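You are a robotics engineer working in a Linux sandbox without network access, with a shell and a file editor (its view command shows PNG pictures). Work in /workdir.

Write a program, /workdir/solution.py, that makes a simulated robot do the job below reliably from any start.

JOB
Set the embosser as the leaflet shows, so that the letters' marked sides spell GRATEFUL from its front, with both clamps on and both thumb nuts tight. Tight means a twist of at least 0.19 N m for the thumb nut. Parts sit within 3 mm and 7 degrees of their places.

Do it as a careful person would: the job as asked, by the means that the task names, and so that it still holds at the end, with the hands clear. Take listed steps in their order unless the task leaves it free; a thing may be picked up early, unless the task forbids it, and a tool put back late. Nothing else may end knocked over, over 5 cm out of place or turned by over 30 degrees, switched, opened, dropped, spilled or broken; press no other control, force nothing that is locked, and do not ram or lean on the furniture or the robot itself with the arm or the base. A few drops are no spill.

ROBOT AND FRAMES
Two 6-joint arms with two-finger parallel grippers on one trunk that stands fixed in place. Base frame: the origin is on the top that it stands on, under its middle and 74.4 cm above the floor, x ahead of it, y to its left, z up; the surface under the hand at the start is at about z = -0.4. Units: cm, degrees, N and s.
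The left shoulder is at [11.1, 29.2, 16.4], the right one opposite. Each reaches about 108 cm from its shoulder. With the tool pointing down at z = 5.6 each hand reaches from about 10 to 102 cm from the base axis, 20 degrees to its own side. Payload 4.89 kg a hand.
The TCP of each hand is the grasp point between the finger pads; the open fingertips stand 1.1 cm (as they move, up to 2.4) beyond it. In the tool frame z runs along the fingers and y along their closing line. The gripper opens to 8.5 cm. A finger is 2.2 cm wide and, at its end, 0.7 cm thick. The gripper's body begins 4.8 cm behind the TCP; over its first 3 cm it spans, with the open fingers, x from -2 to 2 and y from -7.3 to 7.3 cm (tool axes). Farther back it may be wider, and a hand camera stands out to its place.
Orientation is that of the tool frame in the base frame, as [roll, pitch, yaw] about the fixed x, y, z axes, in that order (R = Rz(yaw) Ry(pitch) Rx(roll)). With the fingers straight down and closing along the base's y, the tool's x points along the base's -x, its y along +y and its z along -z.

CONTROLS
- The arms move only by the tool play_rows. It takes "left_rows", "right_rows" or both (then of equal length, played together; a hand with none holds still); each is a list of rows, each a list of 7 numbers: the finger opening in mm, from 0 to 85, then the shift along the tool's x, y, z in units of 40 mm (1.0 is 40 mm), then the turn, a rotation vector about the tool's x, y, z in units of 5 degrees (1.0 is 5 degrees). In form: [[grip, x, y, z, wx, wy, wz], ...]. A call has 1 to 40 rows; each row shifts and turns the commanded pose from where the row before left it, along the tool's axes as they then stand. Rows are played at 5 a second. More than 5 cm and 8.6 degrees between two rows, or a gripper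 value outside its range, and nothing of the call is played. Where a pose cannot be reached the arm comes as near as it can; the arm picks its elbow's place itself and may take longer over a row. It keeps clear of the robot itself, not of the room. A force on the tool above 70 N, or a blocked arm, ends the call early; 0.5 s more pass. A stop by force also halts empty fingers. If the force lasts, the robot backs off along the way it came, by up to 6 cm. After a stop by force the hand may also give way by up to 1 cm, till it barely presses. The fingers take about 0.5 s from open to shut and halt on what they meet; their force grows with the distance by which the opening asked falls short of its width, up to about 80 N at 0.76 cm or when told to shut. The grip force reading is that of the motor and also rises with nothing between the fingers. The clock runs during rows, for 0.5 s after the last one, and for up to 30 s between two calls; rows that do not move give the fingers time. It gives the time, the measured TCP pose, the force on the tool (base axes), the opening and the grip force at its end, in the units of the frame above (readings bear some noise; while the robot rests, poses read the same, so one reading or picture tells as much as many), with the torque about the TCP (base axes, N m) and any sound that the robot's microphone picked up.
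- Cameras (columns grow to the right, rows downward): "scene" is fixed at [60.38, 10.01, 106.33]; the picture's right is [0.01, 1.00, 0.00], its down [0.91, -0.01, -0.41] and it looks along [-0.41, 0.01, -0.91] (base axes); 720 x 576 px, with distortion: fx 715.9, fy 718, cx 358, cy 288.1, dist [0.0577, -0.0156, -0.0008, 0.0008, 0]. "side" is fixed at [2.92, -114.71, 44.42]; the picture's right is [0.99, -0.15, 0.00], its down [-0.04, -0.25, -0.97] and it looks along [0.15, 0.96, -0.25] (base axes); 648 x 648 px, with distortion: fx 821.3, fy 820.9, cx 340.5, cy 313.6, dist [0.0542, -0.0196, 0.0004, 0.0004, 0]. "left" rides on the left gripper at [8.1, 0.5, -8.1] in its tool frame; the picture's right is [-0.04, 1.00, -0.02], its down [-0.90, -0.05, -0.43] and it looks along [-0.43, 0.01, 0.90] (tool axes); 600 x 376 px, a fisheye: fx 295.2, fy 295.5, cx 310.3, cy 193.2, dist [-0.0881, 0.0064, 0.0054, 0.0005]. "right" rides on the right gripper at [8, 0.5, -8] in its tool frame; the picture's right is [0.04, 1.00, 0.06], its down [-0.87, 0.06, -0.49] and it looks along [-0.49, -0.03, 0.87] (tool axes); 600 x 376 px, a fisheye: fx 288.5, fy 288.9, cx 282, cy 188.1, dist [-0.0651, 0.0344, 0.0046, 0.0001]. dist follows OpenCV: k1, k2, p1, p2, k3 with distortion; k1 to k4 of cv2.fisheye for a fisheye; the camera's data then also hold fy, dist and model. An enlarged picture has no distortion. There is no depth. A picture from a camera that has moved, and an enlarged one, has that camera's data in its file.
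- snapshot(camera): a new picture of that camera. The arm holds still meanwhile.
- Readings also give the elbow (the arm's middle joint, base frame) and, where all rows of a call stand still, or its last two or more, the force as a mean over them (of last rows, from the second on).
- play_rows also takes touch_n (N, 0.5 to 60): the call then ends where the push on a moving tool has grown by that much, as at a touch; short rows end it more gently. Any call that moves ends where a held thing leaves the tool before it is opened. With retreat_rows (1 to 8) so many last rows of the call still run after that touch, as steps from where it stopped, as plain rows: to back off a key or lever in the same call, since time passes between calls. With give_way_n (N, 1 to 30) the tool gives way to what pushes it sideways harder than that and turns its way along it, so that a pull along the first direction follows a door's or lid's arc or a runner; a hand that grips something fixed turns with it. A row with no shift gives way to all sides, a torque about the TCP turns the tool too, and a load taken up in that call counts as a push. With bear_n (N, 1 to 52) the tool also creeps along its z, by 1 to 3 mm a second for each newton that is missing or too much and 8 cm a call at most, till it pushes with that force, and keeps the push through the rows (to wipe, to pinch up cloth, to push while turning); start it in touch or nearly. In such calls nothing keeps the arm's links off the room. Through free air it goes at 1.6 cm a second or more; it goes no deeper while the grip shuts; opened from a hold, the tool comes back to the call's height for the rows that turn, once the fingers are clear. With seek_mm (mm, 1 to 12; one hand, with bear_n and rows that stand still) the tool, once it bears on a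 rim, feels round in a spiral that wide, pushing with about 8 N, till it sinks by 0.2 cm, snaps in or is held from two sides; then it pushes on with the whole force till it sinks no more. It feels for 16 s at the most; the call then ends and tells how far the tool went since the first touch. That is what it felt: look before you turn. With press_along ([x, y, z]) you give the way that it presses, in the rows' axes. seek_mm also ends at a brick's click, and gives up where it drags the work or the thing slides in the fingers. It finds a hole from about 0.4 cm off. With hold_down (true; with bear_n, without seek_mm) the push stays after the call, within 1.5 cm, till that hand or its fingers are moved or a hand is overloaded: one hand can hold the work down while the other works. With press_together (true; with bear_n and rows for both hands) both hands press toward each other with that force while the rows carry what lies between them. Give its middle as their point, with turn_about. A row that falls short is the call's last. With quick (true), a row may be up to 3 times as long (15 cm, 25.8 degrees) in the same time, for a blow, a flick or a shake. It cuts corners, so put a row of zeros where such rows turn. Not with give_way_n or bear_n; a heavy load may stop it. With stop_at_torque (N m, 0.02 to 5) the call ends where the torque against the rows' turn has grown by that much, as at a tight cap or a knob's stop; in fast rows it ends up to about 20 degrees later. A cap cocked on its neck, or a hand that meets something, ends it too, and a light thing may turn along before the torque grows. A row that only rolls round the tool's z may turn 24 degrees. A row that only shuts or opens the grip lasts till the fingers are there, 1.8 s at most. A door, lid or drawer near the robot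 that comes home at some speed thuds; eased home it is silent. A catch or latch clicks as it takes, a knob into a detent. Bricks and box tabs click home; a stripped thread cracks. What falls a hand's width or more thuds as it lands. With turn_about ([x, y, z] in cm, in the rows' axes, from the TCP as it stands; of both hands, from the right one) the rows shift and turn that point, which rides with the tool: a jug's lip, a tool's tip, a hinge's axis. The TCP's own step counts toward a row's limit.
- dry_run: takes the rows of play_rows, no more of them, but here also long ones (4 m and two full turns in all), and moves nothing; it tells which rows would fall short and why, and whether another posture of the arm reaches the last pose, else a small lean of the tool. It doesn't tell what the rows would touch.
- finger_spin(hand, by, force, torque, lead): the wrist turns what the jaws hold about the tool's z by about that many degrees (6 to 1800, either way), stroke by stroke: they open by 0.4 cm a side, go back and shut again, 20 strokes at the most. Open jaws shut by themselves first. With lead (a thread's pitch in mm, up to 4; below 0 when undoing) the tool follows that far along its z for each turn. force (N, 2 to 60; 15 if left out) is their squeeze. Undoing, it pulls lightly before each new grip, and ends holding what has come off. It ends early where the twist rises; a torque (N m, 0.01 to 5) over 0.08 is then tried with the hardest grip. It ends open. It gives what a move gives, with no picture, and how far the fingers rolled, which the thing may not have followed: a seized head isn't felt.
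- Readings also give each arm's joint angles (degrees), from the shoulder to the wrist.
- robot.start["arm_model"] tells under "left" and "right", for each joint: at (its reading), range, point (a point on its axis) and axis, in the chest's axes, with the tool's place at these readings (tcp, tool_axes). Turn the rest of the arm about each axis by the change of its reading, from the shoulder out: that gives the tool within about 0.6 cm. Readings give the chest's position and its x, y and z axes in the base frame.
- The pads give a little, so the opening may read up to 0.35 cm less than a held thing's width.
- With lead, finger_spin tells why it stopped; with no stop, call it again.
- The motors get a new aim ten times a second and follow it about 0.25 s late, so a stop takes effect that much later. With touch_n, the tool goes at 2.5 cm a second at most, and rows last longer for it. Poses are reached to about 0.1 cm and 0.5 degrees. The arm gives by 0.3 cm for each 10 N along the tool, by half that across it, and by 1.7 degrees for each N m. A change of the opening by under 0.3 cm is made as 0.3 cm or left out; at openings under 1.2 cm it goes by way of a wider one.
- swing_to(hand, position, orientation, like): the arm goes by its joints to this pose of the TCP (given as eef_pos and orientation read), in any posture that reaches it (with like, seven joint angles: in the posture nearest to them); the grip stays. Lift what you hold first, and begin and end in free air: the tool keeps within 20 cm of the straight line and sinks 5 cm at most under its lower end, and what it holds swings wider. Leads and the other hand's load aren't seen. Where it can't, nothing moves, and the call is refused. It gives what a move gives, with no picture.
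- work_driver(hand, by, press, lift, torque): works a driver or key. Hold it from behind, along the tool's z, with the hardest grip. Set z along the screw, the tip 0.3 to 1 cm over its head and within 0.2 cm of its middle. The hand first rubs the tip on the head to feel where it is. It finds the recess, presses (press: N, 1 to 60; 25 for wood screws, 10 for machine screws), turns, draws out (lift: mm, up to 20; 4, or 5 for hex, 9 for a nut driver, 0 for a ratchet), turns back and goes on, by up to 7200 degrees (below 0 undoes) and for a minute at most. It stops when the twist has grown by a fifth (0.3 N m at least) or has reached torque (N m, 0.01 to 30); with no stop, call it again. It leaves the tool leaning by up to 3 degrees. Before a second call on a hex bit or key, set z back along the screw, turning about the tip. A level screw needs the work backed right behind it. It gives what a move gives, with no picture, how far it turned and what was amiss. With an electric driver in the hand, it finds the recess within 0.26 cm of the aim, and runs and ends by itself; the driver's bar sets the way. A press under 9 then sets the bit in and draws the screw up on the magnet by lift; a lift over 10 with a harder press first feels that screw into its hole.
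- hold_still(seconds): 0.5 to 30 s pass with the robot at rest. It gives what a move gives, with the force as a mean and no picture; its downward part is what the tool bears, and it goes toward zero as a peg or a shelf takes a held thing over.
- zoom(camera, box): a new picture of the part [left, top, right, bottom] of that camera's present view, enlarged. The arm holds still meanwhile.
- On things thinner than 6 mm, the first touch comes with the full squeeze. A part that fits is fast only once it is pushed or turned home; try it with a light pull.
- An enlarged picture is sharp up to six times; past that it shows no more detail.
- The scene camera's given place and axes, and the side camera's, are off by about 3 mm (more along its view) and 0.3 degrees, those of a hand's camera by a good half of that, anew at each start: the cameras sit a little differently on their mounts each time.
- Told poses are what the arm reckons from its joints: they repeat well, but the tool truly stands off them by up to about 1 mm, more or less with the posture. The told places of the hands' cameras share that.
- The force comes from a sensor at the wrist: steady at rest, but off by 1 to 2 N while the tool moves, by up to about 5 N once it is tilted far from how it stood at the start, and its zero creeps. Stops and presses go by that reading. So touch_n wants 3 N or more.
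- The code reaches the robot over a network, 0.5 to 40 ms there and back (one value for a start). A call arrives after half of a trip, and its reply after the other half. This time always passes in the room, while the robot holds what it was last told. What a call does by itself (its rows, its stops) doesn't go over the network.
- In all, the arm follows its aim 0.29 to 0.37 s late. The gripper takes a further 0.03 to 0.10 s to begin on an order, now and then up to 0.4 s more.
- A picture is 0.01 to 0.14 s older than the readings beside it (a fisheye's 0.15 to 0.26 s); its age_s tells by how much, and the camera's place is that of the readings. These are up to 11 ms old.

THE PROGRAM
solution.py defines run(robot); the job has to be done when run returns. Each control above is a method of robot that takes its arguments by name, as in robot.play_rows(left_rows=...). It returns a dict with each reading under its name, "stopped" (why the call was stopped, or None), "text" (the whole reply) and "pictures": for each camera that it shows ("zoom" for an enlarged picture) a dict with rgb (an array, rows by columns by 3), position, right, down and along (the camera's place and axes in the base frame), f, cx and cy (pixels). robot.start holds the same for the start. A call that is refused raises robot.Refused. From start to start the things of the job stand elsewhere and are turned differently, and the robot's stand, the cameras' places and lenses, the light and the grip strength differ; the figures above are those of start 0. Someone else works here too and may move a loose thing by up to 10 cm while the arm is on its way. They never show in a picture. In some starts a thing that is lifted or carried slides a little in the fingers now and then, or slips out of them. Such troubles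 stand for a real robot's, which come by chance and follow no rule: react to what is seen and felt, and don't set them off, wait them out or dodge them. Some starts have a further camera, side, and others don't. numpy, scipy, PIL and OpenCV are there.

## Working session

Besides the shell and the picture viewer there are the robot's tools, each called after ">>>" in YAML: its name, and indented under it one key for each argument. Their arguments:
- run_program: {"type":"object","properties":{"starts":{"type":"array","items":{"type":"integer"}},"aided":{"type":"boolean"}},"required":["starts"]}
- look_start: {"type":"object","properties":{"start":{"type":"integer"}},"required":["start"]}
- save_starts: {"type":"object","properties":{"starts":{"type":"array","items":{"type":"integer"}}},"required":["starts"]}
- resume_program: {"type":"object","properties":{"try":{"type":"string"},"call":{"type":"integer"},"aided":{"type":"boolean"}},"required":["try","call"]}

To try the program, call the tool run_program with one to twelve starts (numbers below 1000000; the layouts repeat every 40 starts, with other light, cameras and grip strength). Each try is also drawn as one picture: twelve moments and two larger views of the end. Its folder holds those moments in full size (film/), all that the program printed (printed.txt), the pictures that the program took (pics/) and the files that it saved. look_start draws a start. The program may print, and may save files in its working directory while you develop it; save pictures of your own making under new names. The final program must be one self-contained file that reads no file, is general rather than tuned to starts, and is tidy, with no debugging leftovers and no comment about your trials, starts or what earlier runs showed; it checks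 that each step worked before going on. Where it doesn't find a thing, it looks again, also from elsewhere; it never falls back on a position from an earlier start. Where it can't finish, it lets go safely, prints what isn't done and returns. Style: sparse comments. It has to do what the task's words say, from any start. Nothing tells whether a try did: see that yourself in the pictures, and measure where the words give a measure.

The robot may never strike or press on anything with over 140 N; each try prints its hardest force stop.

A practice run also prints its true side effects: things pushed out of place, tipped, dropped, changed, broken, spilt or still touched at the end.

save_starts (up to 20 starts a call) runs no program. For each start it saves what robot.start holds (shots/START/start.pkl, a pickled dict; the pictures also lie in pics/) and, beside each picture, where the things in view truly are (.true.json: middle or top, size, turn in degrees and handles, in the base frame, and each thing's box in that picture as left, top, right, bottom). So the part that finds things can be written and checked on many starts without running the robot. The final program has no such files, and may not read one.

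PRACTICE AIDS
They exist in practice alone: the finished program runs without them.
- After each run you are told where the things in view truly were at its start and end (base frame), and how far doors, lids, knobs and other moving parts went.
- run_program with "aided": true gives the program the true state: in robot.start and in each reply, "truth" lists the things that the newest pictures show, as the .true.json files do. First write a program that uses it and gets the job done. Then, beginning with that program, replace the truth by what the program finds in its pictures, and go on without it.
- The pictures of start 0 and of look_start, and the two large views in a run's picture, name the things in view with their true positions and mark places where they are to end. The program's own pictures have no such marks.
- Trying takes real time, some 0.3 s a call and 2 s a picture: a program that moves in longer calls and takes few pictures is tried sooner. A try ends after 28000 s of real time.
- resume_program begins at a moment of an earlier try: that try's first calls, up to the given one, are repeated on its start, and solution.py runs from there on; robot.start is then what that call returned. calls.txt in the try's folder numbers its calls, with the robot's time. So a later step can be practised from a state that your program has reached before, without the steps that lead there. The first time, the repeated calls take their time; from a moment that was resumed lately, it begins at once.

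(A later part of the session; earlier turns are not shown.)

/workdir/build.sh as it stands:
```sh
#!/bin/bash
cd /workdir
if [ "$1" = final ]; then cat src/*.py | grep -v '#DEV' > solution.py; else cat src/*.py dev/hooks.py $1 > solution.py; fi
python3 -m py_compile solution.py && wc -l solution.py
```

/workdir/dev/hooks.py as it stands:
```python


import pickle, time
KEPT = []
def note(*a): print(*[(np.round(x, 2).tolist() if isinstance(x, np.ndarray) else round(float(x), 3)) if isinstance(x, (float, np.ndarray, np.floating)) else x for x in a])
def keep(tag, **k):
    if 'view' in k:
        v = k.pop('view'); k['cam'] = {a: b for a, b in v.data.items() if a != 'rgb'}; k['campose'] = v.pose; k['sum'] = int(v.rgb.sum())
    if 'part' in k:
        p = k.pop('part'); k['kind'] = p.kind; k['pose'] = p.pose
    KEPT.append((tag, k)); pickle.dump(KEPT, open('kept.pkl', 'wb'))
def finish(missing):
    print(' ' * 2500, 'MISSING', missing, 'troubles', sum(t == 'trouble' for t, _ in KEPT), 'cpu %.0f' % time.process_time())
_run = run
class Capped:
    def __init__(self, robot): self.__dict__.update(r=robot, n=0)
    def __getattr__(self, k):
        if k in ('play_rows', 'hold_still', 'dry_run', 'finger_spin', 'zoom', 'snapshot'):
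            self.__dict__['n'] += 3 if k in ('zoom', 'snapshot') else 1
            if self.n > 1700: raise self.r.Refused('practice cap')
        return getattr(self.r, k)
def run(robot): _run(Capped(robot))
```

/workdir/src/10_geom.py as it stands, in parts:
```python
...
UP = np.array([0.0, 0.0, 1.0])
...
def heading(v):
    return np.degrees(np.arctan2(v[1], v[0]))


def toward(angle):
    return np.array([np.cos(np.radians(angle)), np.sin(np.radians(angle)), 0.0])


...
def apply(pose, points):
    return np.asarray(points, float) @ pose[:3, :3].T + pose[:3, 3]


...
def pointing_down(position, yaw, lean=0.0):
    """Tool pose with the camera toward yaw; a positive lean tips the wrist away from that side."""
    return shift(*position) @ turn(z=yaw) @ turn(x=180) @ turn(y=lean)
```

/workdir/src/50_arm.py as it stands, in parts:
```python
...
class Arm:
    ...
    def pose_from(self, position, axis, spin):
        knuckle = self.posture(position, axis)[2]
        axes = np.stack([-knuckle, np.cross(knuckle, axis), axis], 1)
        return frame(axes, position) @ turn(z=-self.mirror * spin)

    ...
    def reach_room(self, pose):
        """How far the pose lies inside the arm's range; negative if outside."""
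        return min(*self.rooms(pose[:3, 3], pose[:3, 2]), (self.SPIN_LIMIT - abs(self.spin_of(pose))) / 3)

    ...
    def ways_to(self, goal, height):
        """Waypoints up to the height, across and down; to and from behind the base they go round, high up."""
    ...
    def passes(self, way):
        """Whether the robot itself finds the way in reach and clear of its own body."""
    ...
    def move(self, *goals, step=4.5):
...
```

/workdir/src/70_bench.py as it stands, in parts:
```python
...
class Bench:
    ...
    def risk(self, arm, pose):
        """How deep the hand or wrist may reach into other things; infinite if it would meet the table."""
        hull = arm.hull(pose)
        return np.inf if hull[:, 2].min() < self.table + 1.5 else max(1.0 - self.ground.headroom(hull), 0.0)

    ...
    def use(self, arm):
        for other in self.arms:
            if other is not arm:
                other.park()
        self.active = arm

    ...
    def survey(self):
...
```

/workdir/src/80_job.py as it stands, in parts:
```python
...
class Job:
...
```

View /workdir/view/a.png

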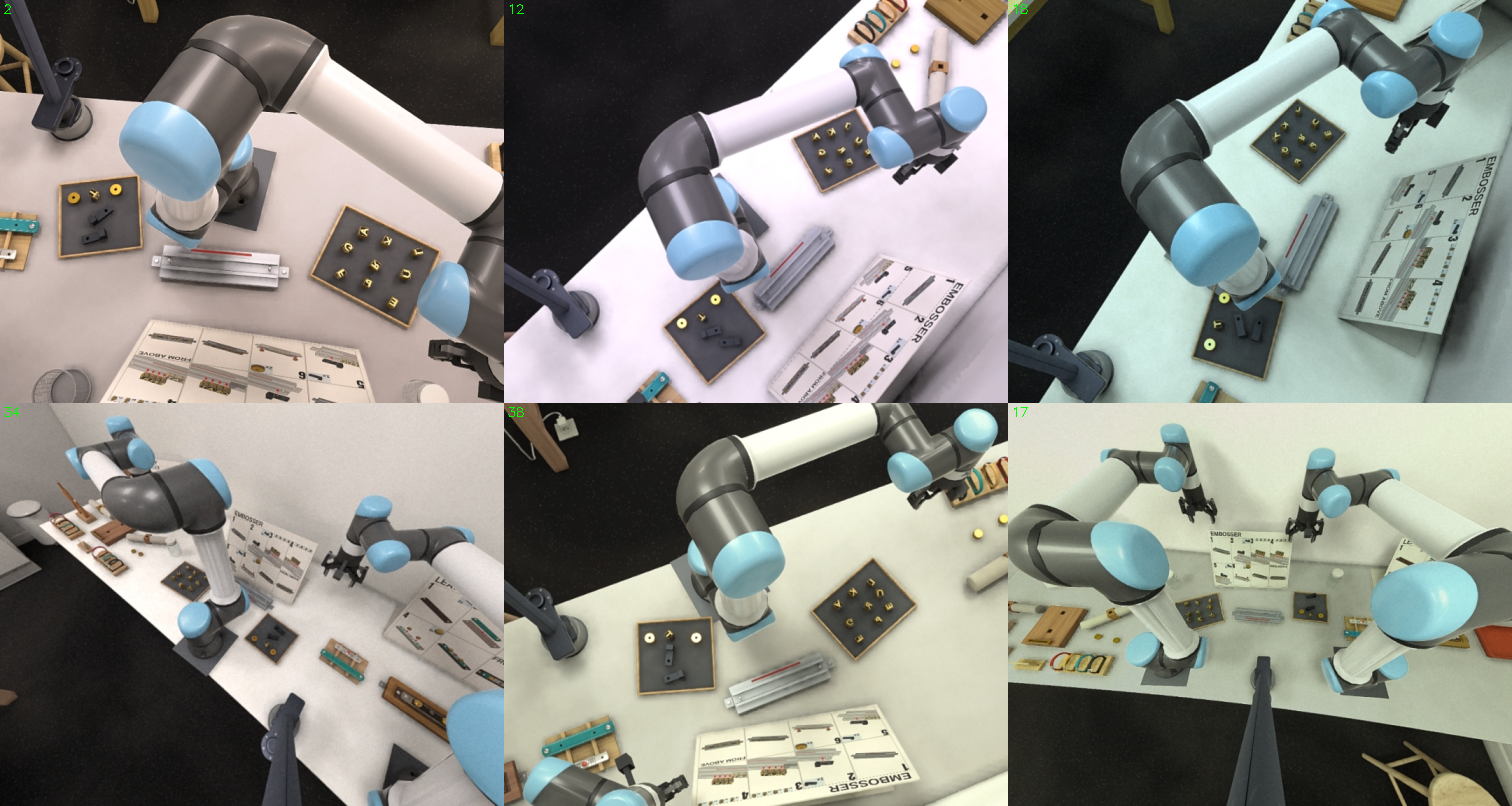

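```bash
cd /workdir && cat > /tmp/x2.py <<'E'

def run(robot):
    globals()['note'] = lambda *a: None
    job = Job(robot); b = job.bench
    b.survey(); b.use(None)
    print('rail', b.rail[:3, 3].round(1), round(heading(b.rail[:3, 0])), round(b.scale, 2))
    pickle.dump((b.rail, b.scale, b.ground.__dict__), open('g.pkl', 'wb'))
    def table(arm, leans, tag):
      arm.opening = 2.6; line = []
      for x in (-10.5, -7.25, -4, 0, 4, 7.25, 10.5):
        at = apply(b.rail, [x * b.scale, 0, 3.57]); out = []
        for lean in leans:
            ok = ''
            for flip in (0, 180):
                tool = pointing_down(at, heading(b.rail[:3, 0]) + flip, -lean if flip else lean)
                if arm.reach_room(tool) > 0 and arm.passes(next(arm.ways_to(tool, 12))): ok += 'ab'[flip > 0] + ('!%.0f' % b.risk(arm, tool) if b.risk(arm, tool) else '')
            if ok: out.append(f'{lean}{ok}')
        line.append(f'{x}: ' + ' '.join(out))
      print(tag, ' | '.join(line))
    L, R = b.arms
    table(L, (-36, -24, -12, 0, 12, 24, 36), 'L')
    L.move(L.pose_from(L.base * [1, 1, 0] + 48 * toward(152) + 38 * UP, -UP, 0.0))
    table(R, (-36, -24, -12, 0), 'R back %.0f' % L.reply['left_joint angles'][0])
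    for bearing in (110, 70, 30, -10, -45):
        L.move(L.pose_from(L.base * [1, 1, 0] + 28 * toward(bearing) + 66 * UP, -UP, 0.0))
    table(R, (-36, -24, -12, 0), 'R up %.0f' % L.reply['left_joint angles'][0])
    print(' ' * 2500)
E
./build.sh /tmp/x2.py
```

```text
1906 solution.py
```

>>> run_program:
  starts: [6,2,18,34]
  aided: true

```text
start 6: the program ran to its end; ended at 60 s after 150 calls; force stops 0; side effects: none; picture: runs/026_start6/film.png
truly, at the start (base frame, cm): letter g stamp middle [12.7, 65.1, 1.3], turned 65.0 degrees; letter r stamp middle [11.2, 69.7, 1.3], turned 107.0 degrees; letter a stamp middle [8.6, 61.5, 1.3], turned 169.0 degrees; letter t stamp middle [26.7, 16.0, 1.3], turned -81.0 degrees; letter e stamp middle [12.5, 78.2, 1.3], turned -90.0 degrees; letter f stamp middle [17.1, 65.6, 1.3], turned -24.0 degrees; letter u stamp middle [7.4, 75.6, 1.3], turned 147.0 degrees; letter l stamp middle [4.8, 73.2, 1.3], turned 152.0 degrees; end clamp middle [31.0, 15.7, 1.1], turned -123.0 degrees; end clamp middle [36.8, 16.2, 1.1], turned 98.0 degrees; thumb nut middle [27.2, 21.8, 0.6], turned -35.0 degrees; thumb nut middle [25.7, 12.3, 0.6], turned -75.0 degrees; leaflet middle [44.5, 57.1, 11.9], turned -91.0 degrees; clamp tray middle [31.7, 17.0, 0.2], turned -93.0 degrees; new plate middle [33.3, -9.3, 1.8], turned -82.0 degrees; parts rest middle [29.9, -9.8, 0.4], turned -82.0 degrees
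truly, at the end (base frame, cm): letter g stamp middle [12.7, 65.1, 1.3], turned 65.0 degrees; letter r stamp middle [11.2, 69.7, 1.3], turned 107.0 degrees; letter a stamp middle [8.6, 61.5, 1.3], turned 169.0 degrees; letter t stamp middle [26.7, 16.0, 1.3], turned -81.0 degrees; letter e stamp middle [12.5, 78.2, 1.3], turned -90.0 degrees; letter f stamp middle [17.1, 65.6, 1.3], turned -24.0 degrees; letter u stamp middle [7.4, 75.6, 1.3], turned 147.0 degrees; letter l stamp middle [4.8, 73.2, 1.3], turned 152.0 degrees; end clamp middle [31.0, 15.7, 1.1], turned -123.0 degrees; end clamp middle [36.8, 16.2, 1.1], turned 98.0 degrees; thumb nut middle [27.2, 21.8, 0.6], turned -35.0 degrees; thumb nut middle [25.7, 12.3, 0.6], turned -75.0 degrees

start 2: the program ran to its end; ended at 58 s after 145 calls; force stops 0; side effects: none; picture: runs/026_start2/film.png
truly, at the start (base frame, cm): letter g stamp middle [15.1, 72.1, 1.5], turned 51.0 degrees; letter r stamp middle [17.6, 78.7, 1.5], turned 153.0 degrees; letter a stamp middle [10.8, 74.9, 1.5], turned -2.0 degrees; letter t stamp middle [17.2, 13.2, 1.5], turned 163.0 degrees; letter e stamp middle [24.5, 83.5, 1.5], turned -111.0 degrees; letter f stamp middle [21.2, 71.8, 1.5], turned 43.0 degrees; letter u stamp middle [17.9, 85.4, 1.5], turned -1.0 degrees; letter l stamp middle [12.4, 87.2, 1.5], turned -156.0 degrees; end clamp middle [21.3, 16.1, 1.3], turned -34.0 degrees; end clamp middle [26.5, 16.4, 1.3], turned 122.0 degrees; thumb nut middle [14.7, 17.4, 0.8], turned 74.0 degrees; thumb nut middle [19.0, 8.7, 0.8], turned -171.0 degrees; bead jar middle [41.3, 91.5, 4.7], turned 154.0 degrees; bead jar middle [24.6, 106.3, 4.7], turned -118.0 degrees; letter p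 stamp middle [21.8, 77.7, 1.3], turned -104.0 degrees; type tray middle [16.7, 79.0, 0.2], turned -104.0 degrees
truly, at the end (base frame, cm): letter g stamp middle [15.1, 72.1, 1.5], turned 51.0 degrees; letter r stamp middle [17.6, 78.7, 1.5], turned 153.0 degrees; letter a stamp middle [10.8, 74.9, 1.5], turned -2.0 degrees; letter t stamp middle [17.2, 13.2, 1.5], turned 163.0 degrees; letter e stamp middle [24.5, 83.5, 1.5], turned -111.0 degrees; letter f stamp middle [21.2, 71.8, 1.5], turned 43.0 degrees; letter u stamp middle [17.9, 85.4, 1.5], turned -1.0 degrees; letter l stamp middle [12.4, 87.2, 1.5], turned -156.0 degrees; end clamp middle [21.3, 16.1, 1.3], turned -34.0 degrees; end clamp middle [26.5, 16.4, 1.3], turned 122.0 degrees; thumb nut middle [14.7, 17.4, 0.8], turned 74.0 degrees; thumb nut middle [19.0, 8.7, 0.8], turned -171.0 degrees

start 18: the program ran to its end; ended at 58 s after 106 calls; force stops 0; side effects: none; picture: runs/026_start18/film.png
truly, at the start (base frame, cm): letter g stamp middle [5.0, 76.9, 1.1], turned -150.0 degrees; letter r stamp middle [6.8, 83.4, 1.1], turned 96.0 degrees; letter a stamp middle [0.3, 79.4, 1.1], turned 0.0 degrees; letter t stamp middle [18.5, 26.3, 1.1], turned -47.0 degrees; letter e stamp middle [12.4, 88.7, 1.1], turned 147.0 degrees; letter f stamp middle [10.2, 75.8, 1.1], turned -77.0 degrees; letter u stamp middle [7.2, 90.0, 1.1], turned 178.0 degrees; letter l stamp middle [0.5, 91.0, 1.1], turned -157.0 degrees; end clamp middle [22.9, 29.4, 0.9], turned -41.0 degrees; end clamp middle [27.1, 31.2, 0.9], turned -70.0 degrees; thumb nut middle [15.8, 32.5, 0.4], turned -49.0 degrees; thumb nut middle [19.6, 21.5, 0.4], turned 69.0 degrees; leaflet middle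 [48.8, 68.4, 13.2], turned -82.0 degrees; new plate middle [33.6, 7.3, 1.5], turned -82.0 degrees; leaflet middle [64.1, -18.6, 13.2], turned -82.0 degrees; parts rest middle [30.2, 6.8, 0.1], turned -82.0 degrees
truly, at the end (base frame, cm): letter g stamp middle [5.0, 76.9, 1.1], turned -150.0 degrees; letter r stamp middle [6.8, 83.4, 1.1], turned 96.0 degrees; letter a stamp middle [0.3, 79.4, 1.1], turned 0.0 degrees; letter t stamp middle [18.5, 26.3, 1.1], turned -47.0 degrees; letter e stamp middle [12.4, 88.7, 1.1], turned 147.0 degrees; letter f stamp middle [10.2, 75.8, 1.1], turned -77.0 degrees; letter u stamp middle [7.2, 90.0, 1.1], turned 178.0 degrees; letter l stamp middle [0.5, 91.0, 1.1], turned -157.0 degrees; end clamp middle [22.9, 29.4, 0.9], turned -41.0 degrees; end clamp middle [27.1, 31.2, 0.9], turned -70.0 degrees; thumb nut middle [15.8, 32.5, 0.4], turned -49.0 degrees

start 34: the program ran to its end; ended at 68 s after 215 calls; force stops 0; side effects: none; picture: runs/026_start34/film.png
truly, at the start (base frame, cm): letter g stamp middle [26.3, 66.4, 1.1], turned -29.0 degrees; letter r stamp middle [26.6, 72.0, 1.1], turned 90.0 degrees; letter a stamp middle [21.8, 67.0, 1.1], turned -12.0 degrees; letter t stamp middle [19.3, 19.5, 1.1], turned -109.0 degrees; letter e stamp middle [30.9, 77.7, 1.1], turned -13.0 degrees; letter f stamp middle [31.4, 65.2, 1.1], turned -132.0 degrees; letter u stamp middle [25.0, 78.3, 1.1], turned 132.0 degrees; letter l stamp middle [21.5, 78.7, 1.1], turned -142.0 degrees; end clamp middle [24.0, 19.6, 0.9], turned 111.0 degrees; end clamp middle [28.3, 18.9, 0.9], turned 80.0 degrees; thumb nut middle [18.7, 25.8, 0.4], turned -73.0 degrees; thumb nut middle [18.2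, 16.0, 0.4], turned -157.0 degrees; bead jar middle [35.9, 92.6, 4.4], turned -160.0 degrees; new plate middle [35.4, -9.2, 1.6], turned -93.0 degrees; parts rest middle [32.4, -9.0, 0.2], turned -93.0 degrees; new band middle [29.6, -8.8, 1.4], turned -93.0 degrees
truly, at the end (base frame, cm): letter g stamp middle [26.3, 66.4, 1.1], turned -29.0 degrees; letter r stamp middle [26.6, 72.0, 1.1], turned 90.0 degrees; letter a stamp middle [21.8, 67.0, 1.1], turned -12.0 degrees; letter t stamp middle [19.3, 19.5, 1.1], turned -109.0 degrees; letter e stamp middle [30.9, 77.7, 1.1], turned -13.0 degrees; letter f stamp middle [31.4, 65.2, 1.1], turned -132.0 degrees; letter u stamp middle [25.0, 78.3, 1.1], turned 132.0 degrees; letter l stamp middle [21.5, 78.7, 1.1], turned -142.0 degrees; end clamp middle [24.0, 19.6, 0.9], turned 111.0 degrees; end clamp middle [28.3, 18.9, 0.9], turned 80.0 degrees; thumb nut middle [18.7, 25.8, 0.4], turned -73.0 degrees; thumb nut middle [18.2, 16.0, 0.4], turned -157.0 degrees
```

```bash
cd /workdir && for s in 6 2 18 34; do grep -v -E '^ *$' runs/026_start$s/printed.txt | cut -c1-400; done
```

```text
rail [24.4 41.   1.2] -82 0.92
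L -10.5:  | -7.25:  | -4:  | 0:  | 4: -36ab | 7.25: -36ab -24ab | 10.5: -36ab -24ab -12ab
R back -168 -10.5: -36a!5b!5 -24a!4b!4 | -7.25: -36a!5b!5 -24a!4b!4 -12a!4b!4 | -4: -36a!3b!3 -24a!3b!3 -12a!3b!3 0a!3b!3 | 0: -36ab -24ab -12ab 0ab | 4: -36ab -24ab -12ab 0ab | 7.25: -36ab -24ab -12ab 0ab | 10.5: -36ab -24ab -12ab 0ab
R up 16 -10.5:  | -7.25:  | -4:  | 0:  | 4: -36ab | 7.25: -36ab | 10.5: -36ab
rail [25.9 45.7  1.4] -81 1.05
L -10.5: 12a!2b!2 24a!2b!2 36a!2 | -7.25: 12a!3b!3 24a!4b!4 36a!5b!5 | -4: 12b!4 | 0:  | 4: -36ab | 7.25: -36ab -24ab | 10.5: -36ab -24ab -12ab
R back -168 -10.5:  | -7.25: -36a!2b!2 -24a!2b!2 | -4: -36ab -24ab -12ab | 0: -36ab -24ab -12ab 0ab | 4: -36ab -24ab -12ab 0ab | 7.25: -36ab -24ab -12ab 0ab | 10.5: -36ab -24ab -12ab 0ab
R up 16 -10.5:  | -7.25:  | -4:  | 0:  | 4: -36ab | 7.25: -36ab | 10.5: -36ab
rail [24.9 57.6  1. ] -82 1.08
L -10.5: -12a!4b!4 0a!3b!3 12a!3b!3 24a!3 36a!5 | -7.25: -12a!4b!4 0a!3b!3 12a!4b!4 24a!4b!4 36a!5 | -4: 0a!3b!3 12a!4b!4 24a!4b!4 36a!5 | 0: 0a!3b!3 12a!4b!4 24a!4b!4 36a!5 | 4: 12a!4b!4 24a!4b!4 36a!5b!5 | 7.25: 12a!3b!3 24ab | 10.5: 
R back -168 -10.5:  | -7.25:  | -4:  | 0:  | 4: -36ab -24a!0b | 7.25: -36a!4b -24ab -12ab | 10.5: -36a!4b!4 -24ab -12ab
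R up 16 -10.5:  | -7.25:  | -4:  | 0:  | 4:  | 7.25:  | 10.5: 
rail [37.3 41.9  0.8] -93 0.96
L -10.5: -36a!11b!11 -24a!10b!10 -12a!8b!8 0a!6b!6 12a!5b!5 24a!5b!5 36a!5b!6 | -7.25: -36a!8b!8 -24a!8b!8 -12a!8b!8 0a!6b!6 12a!5b!5 24a!5b!5 36a!6b!6 | -4: -36a!5b!5 -24a!6b!6 -12a!8b!8 0a!6b!6 12a!5b!5 24a!5b!5 36a!6b!6 | 0: -36a!5b!5 -24a!5b!5 -12a!5b!5 0a!6b!6 12a!5b!5 24a!5b!5 36a!6b!6 | 4: -36a!5b!5 -24a!5b!5 -12a!4b!4 0a!4b!4 12a!6b!6 24a!6b!6 36a!6b!6 | 7.25: -36a!5b!5 -24a!5b!5 -12a!4b!4
R back -168 -10.5: -36a!5b!5 -24a!5b!5 | -7.25: -36a!5b!5 -24a!5b!5 | -4: -36a!5b!5 -24a!5b!5 -12a!4b!4 | 0: -36a!5b!5 -24a!5b!5 -12a!4b!4 0a!3b!3 | 4: -36a!5b!5 -24a!5b!5 -12a!4b!4 0a!3b!3 | 7.25: -36a!5b!5 -24a!5b!5 -12a!4b!4 0a!3b!3 | 10.5: -36a!5b!5 -24a!5b!5 -12a!4b!4 0a!3b!3
R up 16 -10.5: -36a!5b!5 -24a!5b!5 | -7.25: -36a!5b!5 -24a!5b!5 | -4: -36a!5b!5 -24a!5b!5 -12a!4b!4 | 0: -36a!5b!5 -24a!5b!5 -12a!4b!4 | 4: -36a!5b!5 -24a!5b!5 -12a!4b!4 | 7.25: -36a!5b!5 -24a!5b!5 -12a!4b!4 0a!3b!3 | 10.5: -36a!5b!5 -24a!5b!5 -12a!4b!4 0a!3b!3
```

```bash
cd /workdir && cat build.sh && wc -l src/*.py dev/hooks.py && cat src/10_geom.py src/20_view.py src/30_shape.py
```

```text
#!/bin/bash
cd /workdir
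if [ "$1" = final ]; then cat src/*.py | grep -v '#DEV' > solution.py; else cat src/*.py dev/hooks.py $1 > solution.py; fi
python3 -m py_compile solution.py && wc -l solution.py
  103 src/10_geom.py
   70 src/20_view.py
  221 src/30_shape.py
  147 src/40_models.py
  179 src/45_finder.py
   46 src/48_hand.py
  258 src/50_arm.py
   64 src/60_grasp.py
   52 src/65_ground.py
  311 src/70_bench.py
  149 src/75_plan.py
  257 src/80_job.py
   22 dev/hooks.py
 1879 total
"""Sets the embosser: clamp, G R A T E F U L, clamp, two thumb nuts. Units are cm and degrees."""
import functools
import itertools
from collections import Counter
from dataclasses import dataclass, replace

import cv2
import numpy as np
from scipy import ndimage
from scipy.optimize import least_squares
from scipy.spatial.transform import Rotation

UP = np.array([0.0, 0.0, 1.0])
YELLOW = np.array([0.5, 0.5, -1.0])


class Trouble(Exception):
    """A step did not work out, but may be tried again."""


class Lost(Exception):
    """The job cannot go on."""


# ---------------------------------------------------------------- geometry

def unit(v):
    return v / (np.linalg.norm(v, axis=-1, keepdims=True) + 1e-12)


def wrap(angle):
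    return (angle + 180.0) % 360.0 - 180.0


def heading(v):
    return np.degrees(np.arctan2(v[1], v[0]))


def toward(angle):
    return np.array([np.cos(np.radians(angle)), np.sin(np.radians(angle)), 0.0])


def frame(axes, origin):
    pose = np.eye(4)
    pose[:3, :3], pose[:3, 3] = axes, origin
    return pose


def shift(x=0.0, y=0.0, z=0.0):
    return frame(np.eye(3), [x, y, z])


def turn(x=0.0, y=0.0, z=0.0):
    return frame(cv2.Rodrigues(np.radians([float(x), float(y), float(z)]))[0], 0.0)


def nudges(xs=(0,), ys=(0,), zs=(0,)):
    return [shift(*step) for step in itertools.product(xs, ys, zs)]


def invert(pose):
    return frame(pose[:3, :3].T, -pose[:3, :3].T @ pose[:3, 3])


def apply(pose, points):
    return np.asarray(points, float) @ pose[:3, :3].T + pose[:3, 3]


def turn_of(pose):
    return Rotation.from_matrix(pose[:3, :3]).as_rotvec(degrees=True)


def lean_of(tool):
    return np.degrees(np.arccos(np.clip(-tool[2, 2], -1, 1)))


def level_gap(a, b):
    return float(np.hypot(a[0] - b[0], a[1] - b[1]))


def pose_error(a, b):
    """The shift and turn from one pose to another; five degrees count as a centimetre."""
    change = invert(a) @ b
    return np.r_[change[:3, 3], turn_of(change) / 5]


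def pose_gap(a, b):
    return np.linalg.norm(pose_error(a, b))


def nearest_on(poses, pose):
    """The pose on the line through the poses that is nearest to the given one."""
    options = [poses[0]]
    for a, b in zip(poses, poses[1:]):
        leg = pose_error(a, b)
        part = leg * np.clip(pose_error(a, pose) @ leg / (leg @ leg + 1e-12), 0, 1)
        options.append(a @ shift(*part[:3]) @ turn(*5 * part[3:]))
    return min(options, key=lambda option: pose_gap(option, pose))


def pointing_down(position, yaw, lean=0.0):
    """Tool pose with the camera toward yaw; a positive lean tips the wrist away from that side."""
    return shift(*position) @ turn(z=yaw) @ turn(x=180) @ turn(y=lean)


# ---------------------------------------------------------------- pictures

class View:
    """A picture with its camera; `fix` corrects the told camera pose."""

    def __init__(self, picture, fix=np.eye(4)):
        self.data = picture
        self.rgb = np.ascontiguousarray(picture["rgb"], np.uint8)
        axes = np.stack([picture[k] for k in ("right", "down", "along")], 1)
        self.pose = frame(Rotation.from_matrix(axes).as_matrix(), picture["position"]) @ fix
        self.focal = picture["f"]
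        self.size = np.array(self.rgb.shape[1::-1])
        self.smoothed = {}

    @property
    def eye(self):
        return self.pose[:3, 3]

    def project(self, points, pose=None):
        local = apply(invert(self.pose if pose is None else pose), points)
        x, y, z = local[..., 0], local[..., 1], local[..., 2]
        k = self.data.get("dist")
        if self.data.get("model") == "fisheye":
            r = np.hypot(x, y) + 1e-9
            t = np.arctan2(r, z)
            gain = t * np.polyval([k[3], k[2], k[1], k[0], 1.0], np.minimum(t * t, 1.5)) / r
            a, b = x * gain, y * gain
        else:
            a, b = x / np.maximum(z, 0.01), y / np.maximum(z, 0.01)
            if k is not None:
                r2 = np.minimum(a * a + b * b, 1.0)
                gain = np.polyval([k[4], k[1], k[0], 1.0], r2)
                a, b = (a * gain + 2 * k[2] * a * b + k[3] * (r2 + 2 * a * a),
                        b * gain + 2 * k[3] * a * b + k[2] * (r2 + 2 * b * b))
        return np.stack([self.focal * a + self.data["cx"],
                         self.data.get("fy", self.focal) * b + self.data["cy"]], -1)

    def inside(self, pixels, margin=0.0):
        return np.all((pixels >= margin) & (pixels <= self.size - 1 - margin), -1)

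    def pixels_per_cm(self, point):
        return self.focal / max(apply(invert(self.pose), point)[2], 1.0)

    def tone(self, blur):
        """Smoothed log intensities, in which edges count alike on dark and on bright things."""
        blur = round(2 * blur) / 2
        if blur not in self.smoothed:
            soft = cv2.GaussianBlur(self.rgb.astype(np.float32), (0, 0), blur)
            self.smoothed[blur] = np.log(soft + 25.0)
        return self.smoothed[blur]

    def colours(self, points):
        """The colours seen at a grid of points, and which of the points are in the picture."""
        pixels = self.project(points)
        return sample(self.rgb, pixels).astype(np.float32), self.inside(pixels)


def sample(image, pixels):
    pixels = np.clip(pixels, -1e4, 1e4).astype(np.float32)
    return cv2.remap(image, pixels[..., 0], pixels[..., 1], cv2.INTER_LINEAR,
                     borderMode=cv2.BORDER_REPLICATE)


def level_grid(centre, half_x, half_y, step):
    """Points of a level plane; the first index runs along x, the second along y."""
    nx, ny = int(round(half_x / step)), int(round(half_y / step))
    x, y = np.meshgrid(np.arange(-nx, nx + 1) * step, np.arange(-ny, ny + 1) * step, indexing="ij")
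    return np.stack([x, y, np.zeros_like(x)], -1) + np.asarray(centre, float)


# ---------------------------------------------------------------- shapes and edge fitting

def corners(box):
    return np.array(list(itertools.product(*np.transpose(box))))


def outline(points):
    return [(points[i - 1], points[i]) for i in range(len(points))]


def line_points(a, b, spacing):
    count = max(int(round(np.linalg.norm(b - a) / spacing)), 1)
    return a + np.outer((np.arange(count) + 0.75) / (count + 0.5), b - a), np.tile(unit(b - a), (count, 1))


class Shape:
    """Boxes (low, high), upright cylinders (x, y, radius, z0, z1), and rings, lines and relief on their faces."""

    def __init__(self, scale, boxes=(), cylinders=(), rings=(), lines=(), fillers=(), relief=()):
        boxes, fillers, lines, relief = (scale * np.reshape(pairs, (-1, 2, 3))
                                         for pairs in (boxes, fillers, lines, relief))
        self.relief = relief
        self.boxes = np.concatenate([boxes, fillers])
        self.cylinders = scale * np.reshape(cylinders, (-1, 5))
        self.rings = list(scale * np.reshape(rings, (-1, 4)))
        self.rings += [(x, y, r, z) for x, y, r, *ends in self.cylinders for z in ends]
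        self.lines = list(lines)
        for box in boxes:
            self.lines += [corners(box)[[i, i | bit]] for i in range(8) for bit in (1, 2, 4) if not i & bit]
        self.sampled = {}
        self.points = np.concatenate([self.creases(0.25)[0], relief[:, 0]])
        self.low, self.high = self.points.min(0), self.points.max(0)
        self.middle = (self.low + self.high) / 2
        self.radius = np.linalg.norm(self.points - self.middle, axis=1).max()

    def creases(self, spacing):
        """Points on the fixed edges, with the edges' directions."""
        if spacing not in self.sampled:
            pieces = [line_points(a, b, spacing) for a, b in self.lines]
            for x, y, r, z in self.rings:
                angles = np.linspace(0, 360, max(int(2 * np.pi * r / spacing), 12), endpoint=False)
                spokes = np.array([toward(angle) for angle in angles])
                pieces.append(([x, y, z] + r * spokes, np.cross(UP, spokes)))
            self.sampled[spacing] = np.concatenate(pieces, 1)
        return self.sampled[spacing]

    def edges(self, eye, spacing):
        """The creases, the cylinders' outlines, and the relief's edges except where their flank shows."""
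        pieces = [self.creases(spacing)]
        starts, ends = self.relief[:, 0], self.relief[:, 1]
        facing = (np.cross(unit(ends - starts), UP) * unit(eye - starts)).sum(1)
        pieces += [line_points(a, b, spacing) for a, b in self.relief[facing < 0.12]]
        for x, y, r, z0, z1 in self.cylinders:
            spread = np.degrees(np.arccos(r / max(level_gap(eye, (x, y)), r)))
            for sign in (-1, 1):
                side = np.array([x, y, 0]) + r * toward(heading(eye - [x, y, 0]) + sign * spread)
                pieces.append(line_points(side + z0 * UP, side + z1 * UP, spacing))
        return np.concatenate(pieces, 1)

    def hides(self, points, eye, inset=0.01):
        """Which of the points lie behind the shape, seen from the eye."""
        ray = eye - points + 1e-9
        hidden = np.zeros(points.shape[:-1], bool)
        for low, high in self.boxes:
            a, b = (low + inset - points) / ray, (high - inset - points) / ray
            hidden |= np.maximum(np.minimum(a, b).max(-1), 0) < np.minimum(np.maximum(a, b).min(-1), 1)
        for x, y, r, z0, z1 in self.cylinders:
            away = points[..., :2] - [x, y]
            square = (ray[..., :2] ** 2).sum(-1)
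            nearest = -(away * ray[..., :2]).sum(-1) / square
            chord = nearest ** 2 - ((away ** 2).sum(-1) - (r - inset) ** 2) / square
            half = np.sqrt(np.maximum(chord, 0))
            a, b = (z0 + inset - points[..., 2]) / ray[..., 2], (z1 - inset - points[..., 2]) / ray[..., 2]
            enter = np.maximum(np.maximum(np.minimum(a, b), nearest - half), 0)
            hidden |= enter < np.minimum(np.maximum(a, b), nearest + half)
        return hidden


def screened(places, eye, screens):
    """Which of the places are hidden by one of the screens, given as (shape, pose)."""
    hidden = np.zeros(places.shape[:-1], bool)
    for shape, pose in screens:
        hidden |= shape.hides(apply(invert(pose), places), apply(invert(pose), eye))
    return hidden


def visible_edges(view, shape, pose, spacing, screens=()):
    """Edge points that show in the view: their places on the shape, their pixels and their normals."""
    eye = apply(invert(pose), view.eye)
    edges = shape.edges(eye, spacing)
    points, tangents = edges[:, view.inside(view.project(apply(pose, edges[0])), 4)]
    places = apply(pose, points)
    pixels = view.project(places)
    run = view.project(apply(pose, points + 0.01 * tangents)) - pixels
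    keep = np.linalg.norm(run, axis=1) * np.linalg.norm(places - view.eye, axis=1) > 0.0025 * view.focal
    keep &= ~screened(places, view.eye, [(shape, pose), *screens])
    return points[keep], pixels[keep], unit(run[keep]) @ [[0, 1], [-1, 0]]


def edge_offsets(view, pixels, normals, reach):
    """How far along each normal the picture's edge lies, in pixels, and how clear it is."""
    if not len(pixels):
        return np.zeros(0), np.zeros(0)
    step = max(0.5, reach / 16)
    steps = np.arange(-np.ceil(reach / step) - 2, np.ceil(reach / step) + 3) * step
    line = pixels[:, None] + steps[:, None] * normals[:, None]
    sideways = (normals @ [[0, -1], [1, 0]])[:, None]
    tone = view.tone(max(1.0, step))
    profile = np.mean([sample(tone, line + k * sideways) for k in (-4, -2, 0, 2, 4)], 0)
    slope = np.linalg.norm(profile[:, 2:] - profile[:, :-2], axis=2) / (2 * step) * max(1.0, step)
    before, here, after = slope[:, :-2], slope[:, 1:-1], slope[:, 2:]
    clear = here ** 2 / (here ** 2 + 0.03 ** 2) * ((here >= before) & (here > after))
    best = np.argmax(clear * here ** 0.25 * np.exp(-(steps[2:-2] / reach) ** 2), 1)
    at = np.arange(len(best)), best
    between = 0.5 * (before[at] - after[at]) / np.minimum(before[at] - 2 * here[at] + after[at], -1e-9)
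    return steps[2:-2][best] + step * np.clip(between, -1, 1), clear[at]


def fit_edges(views, shape, start, pivot, spread, reaches, screens=()):
    """Moves a shape's edges onto those in the pictures.

    The shape shifts and turns in the pivot's frame, by about as much as spread gives for each of the six
    ways; reaches tells how far edges are sought in each round. Returns the pose and the share of edge
    points that found their edge.
    """
    free = np.flatnonzero(spread)
    basis = np.diag(np.asarray(spread, float))[free]
    local = invert(pivot) @ start

    def pose_at(values):
        change = values @ basis
        return pivot @ shift(*change[:3]) @ turn(*change[3:]) @ local

    def misses(found, values):
        pose = pose_at(values)
        return np.concatenate([((view.project(apply(pose, points)) - seen) * normals).sum(1)
                               for view, points, normals, seen, _ in found])

    values, share = np.zeros(len(free)), 0.0
    for reach in reaches:
        pose, found = pose_at(values), []
        for view in views:
            points, pixels, normals = visible_edges(view, shape, pose, 0.08, screens)
            if len(points) > 20:
                span = max(reach * view.pixels_per_cm(apply(pose, points.mean(0))), 2.0)
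                offsets, clear = edge_offsets(view, pixels, normals, span)
                found.append((view, points, normals / span, pixels + offsets[:, None] * normals, clear))
        if not found:
            return pose, 0.0
        clear = np.concatenate([entry[-1] for entry in found])
        miss = misses(found, values)
        slopes = np.stack([(misses(found, values + nudge) - miss) / 1e-3 for nudge in 1e-3 * np.eye(len(free))], 1)
        change = np.zeros(len(free))
        for width in (0.8, 0.5, 0.35, 0.25, 0.25):
            weights = clear / (1 + ((miss + slopes @ change) / width) ** 2) ** 2 / width ** 2
            change = -np.linalg.solve((slopes.T * weights) @ slopes + 4 * np.eye(len(free)),
                                      (slopes.T * weights) @ miss + 4 * values)
        values = values + change
        share = float(np.mean(clear * np.exp(-((miss + slopes @ change) / 0.6) ** 4)))
    return pose_at(values), share


def best_fit(views, shape, start, pivot, changes, spread, screens=()):
    """The best of the fits that begin at these changes of the pose, given in the pivot's frame."""
    fits = [fit_edges(views, shape, pivot @ change @ invert(pivot) @ start, pivot @ shift(*change[:3, 3]),
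                      spread, (0.2, 0.14, 0.1, 0.07, 0.05), screens) for change in changes]
    return fit_edges(views, shape, max(fits, key=lambda fit: fit[1])[0], pivot, spread, (0.05,), screens)


def edge_field(view, centre, half, step):
    """The picture's edges on a level square, as vectors of twice their angle."""
    pixels = view.project(level_grid(centre, half, half, step / 2))
    tone = sample(view.tone(max(1.0, 0.3 * step * view.pixels_per_cm(centre))), pixels)
    slopes = [slope - cv2.GaussianBlur(slope, (0, 0), 4) for slope in np.gradient(tone, axis=(0, 1))]
    doubled = ((slopes[0] + 1j * slopes[1]) ** 2).sum(2) * view.inside(pixels, 2)
    doubled /= cv2.dilate(np.abs(doubled), np.ones((9, 9))) / 3 + np.abs(doubled) + 0.02 ** 2
    return cv2.GaussianBlur(np.dstack([doubled.real, doubled.imag]).astype(np.float32), (0, 0), 1.3)[::2, ::2]


def search(views, shape, poses, half, step, rises=(0.0,), count=1):
    """Slides the poses over a level square; gives the (score, pose) at which the edges match best."""
    centre = np.mean([apply(pose, shape.middle) for pose in poses], 0)
    span = int(half / step)
    arm = int(1.3 * shape.radius / step) + 1
    slack = int(np.abs(rises).max() / step) + 1
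    fields = [edge_field(view, centre, (span + arm + slack) * step, step) for view in views]
    leans = [np.clip((centre - view.eye)[:2] / (view.eye - centre)[2], -1, 1) for view in views]
    best = np.full((2 * span + 1, 2 * span + 1), -1.0, np.float32)
    chosen = np.zeros(best.shape, int)
    for index, pose in enumerate(poses):
        scores = np.zeros((len(rises), *best.shape), np.float32)
        for view, edges, lean in zip(views, fields, leans):
            eye = apply(invert(pose), view.eye)
            points, tangents = shape.edges(eye, max(1.5 * step, shape.radius / 40))
            shown = ~shape.hides(points, eye)
            rays = apply(pose, [points[shown], points[shown] + 0.01 * tangents[shown]]) - view.eye
            cast = (view.eye - centre + rays * (centre - view.eye)[2] / rays[..., 2:])[..., :2]
            run = (cast[1] - cast[0]) @ [1, 1j]
            doubled = -run ** 2 / (np.abs(run) + 1e-9) / np.abs(run).sum()
            stencil = np.zeros((2 * arm + 1, 2 * arm + 1, 2), np.float32)
            cells = np.clip(np.rint(cast[0] / step).astype(int) + arm, 0, 2 * arm)
            np.add.at(stencil, tuple(cells.T), np.stack([doubled.real, doubled.imag], 1))
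            match = cv2.matchTemplate(edges, stencil, cv2.TM_CCORR) / len(views)
            for score, rise in zip(scores, rises):
                i, j = np.rint(slack + lean * rise / step).astype(int)
                score += match[i:i + len(best), j:j + len(best)]
        for level, score in enumerate(scores):
            chosen[score > best] = index * len(rises) + level
            best = np.maximum(best, score)
    found = []
    for i, j in peaks(best, 1.2 / step, count):
        index, level = divmod(chosen[i, j], len(rises))
        found.append((float(best[i, j]), shift((i - span) * step, (j - span) * step, rises[level]) @ poses[index]))
    return found


def peaks(scores, gap, count):
    cells = np.argwhere(scores == ndimage.maximum_filter(scores, 2 * int(gap) + 1))
    return cells[np.argsort(-scores[tuple(cells.T)])[:count]]
```

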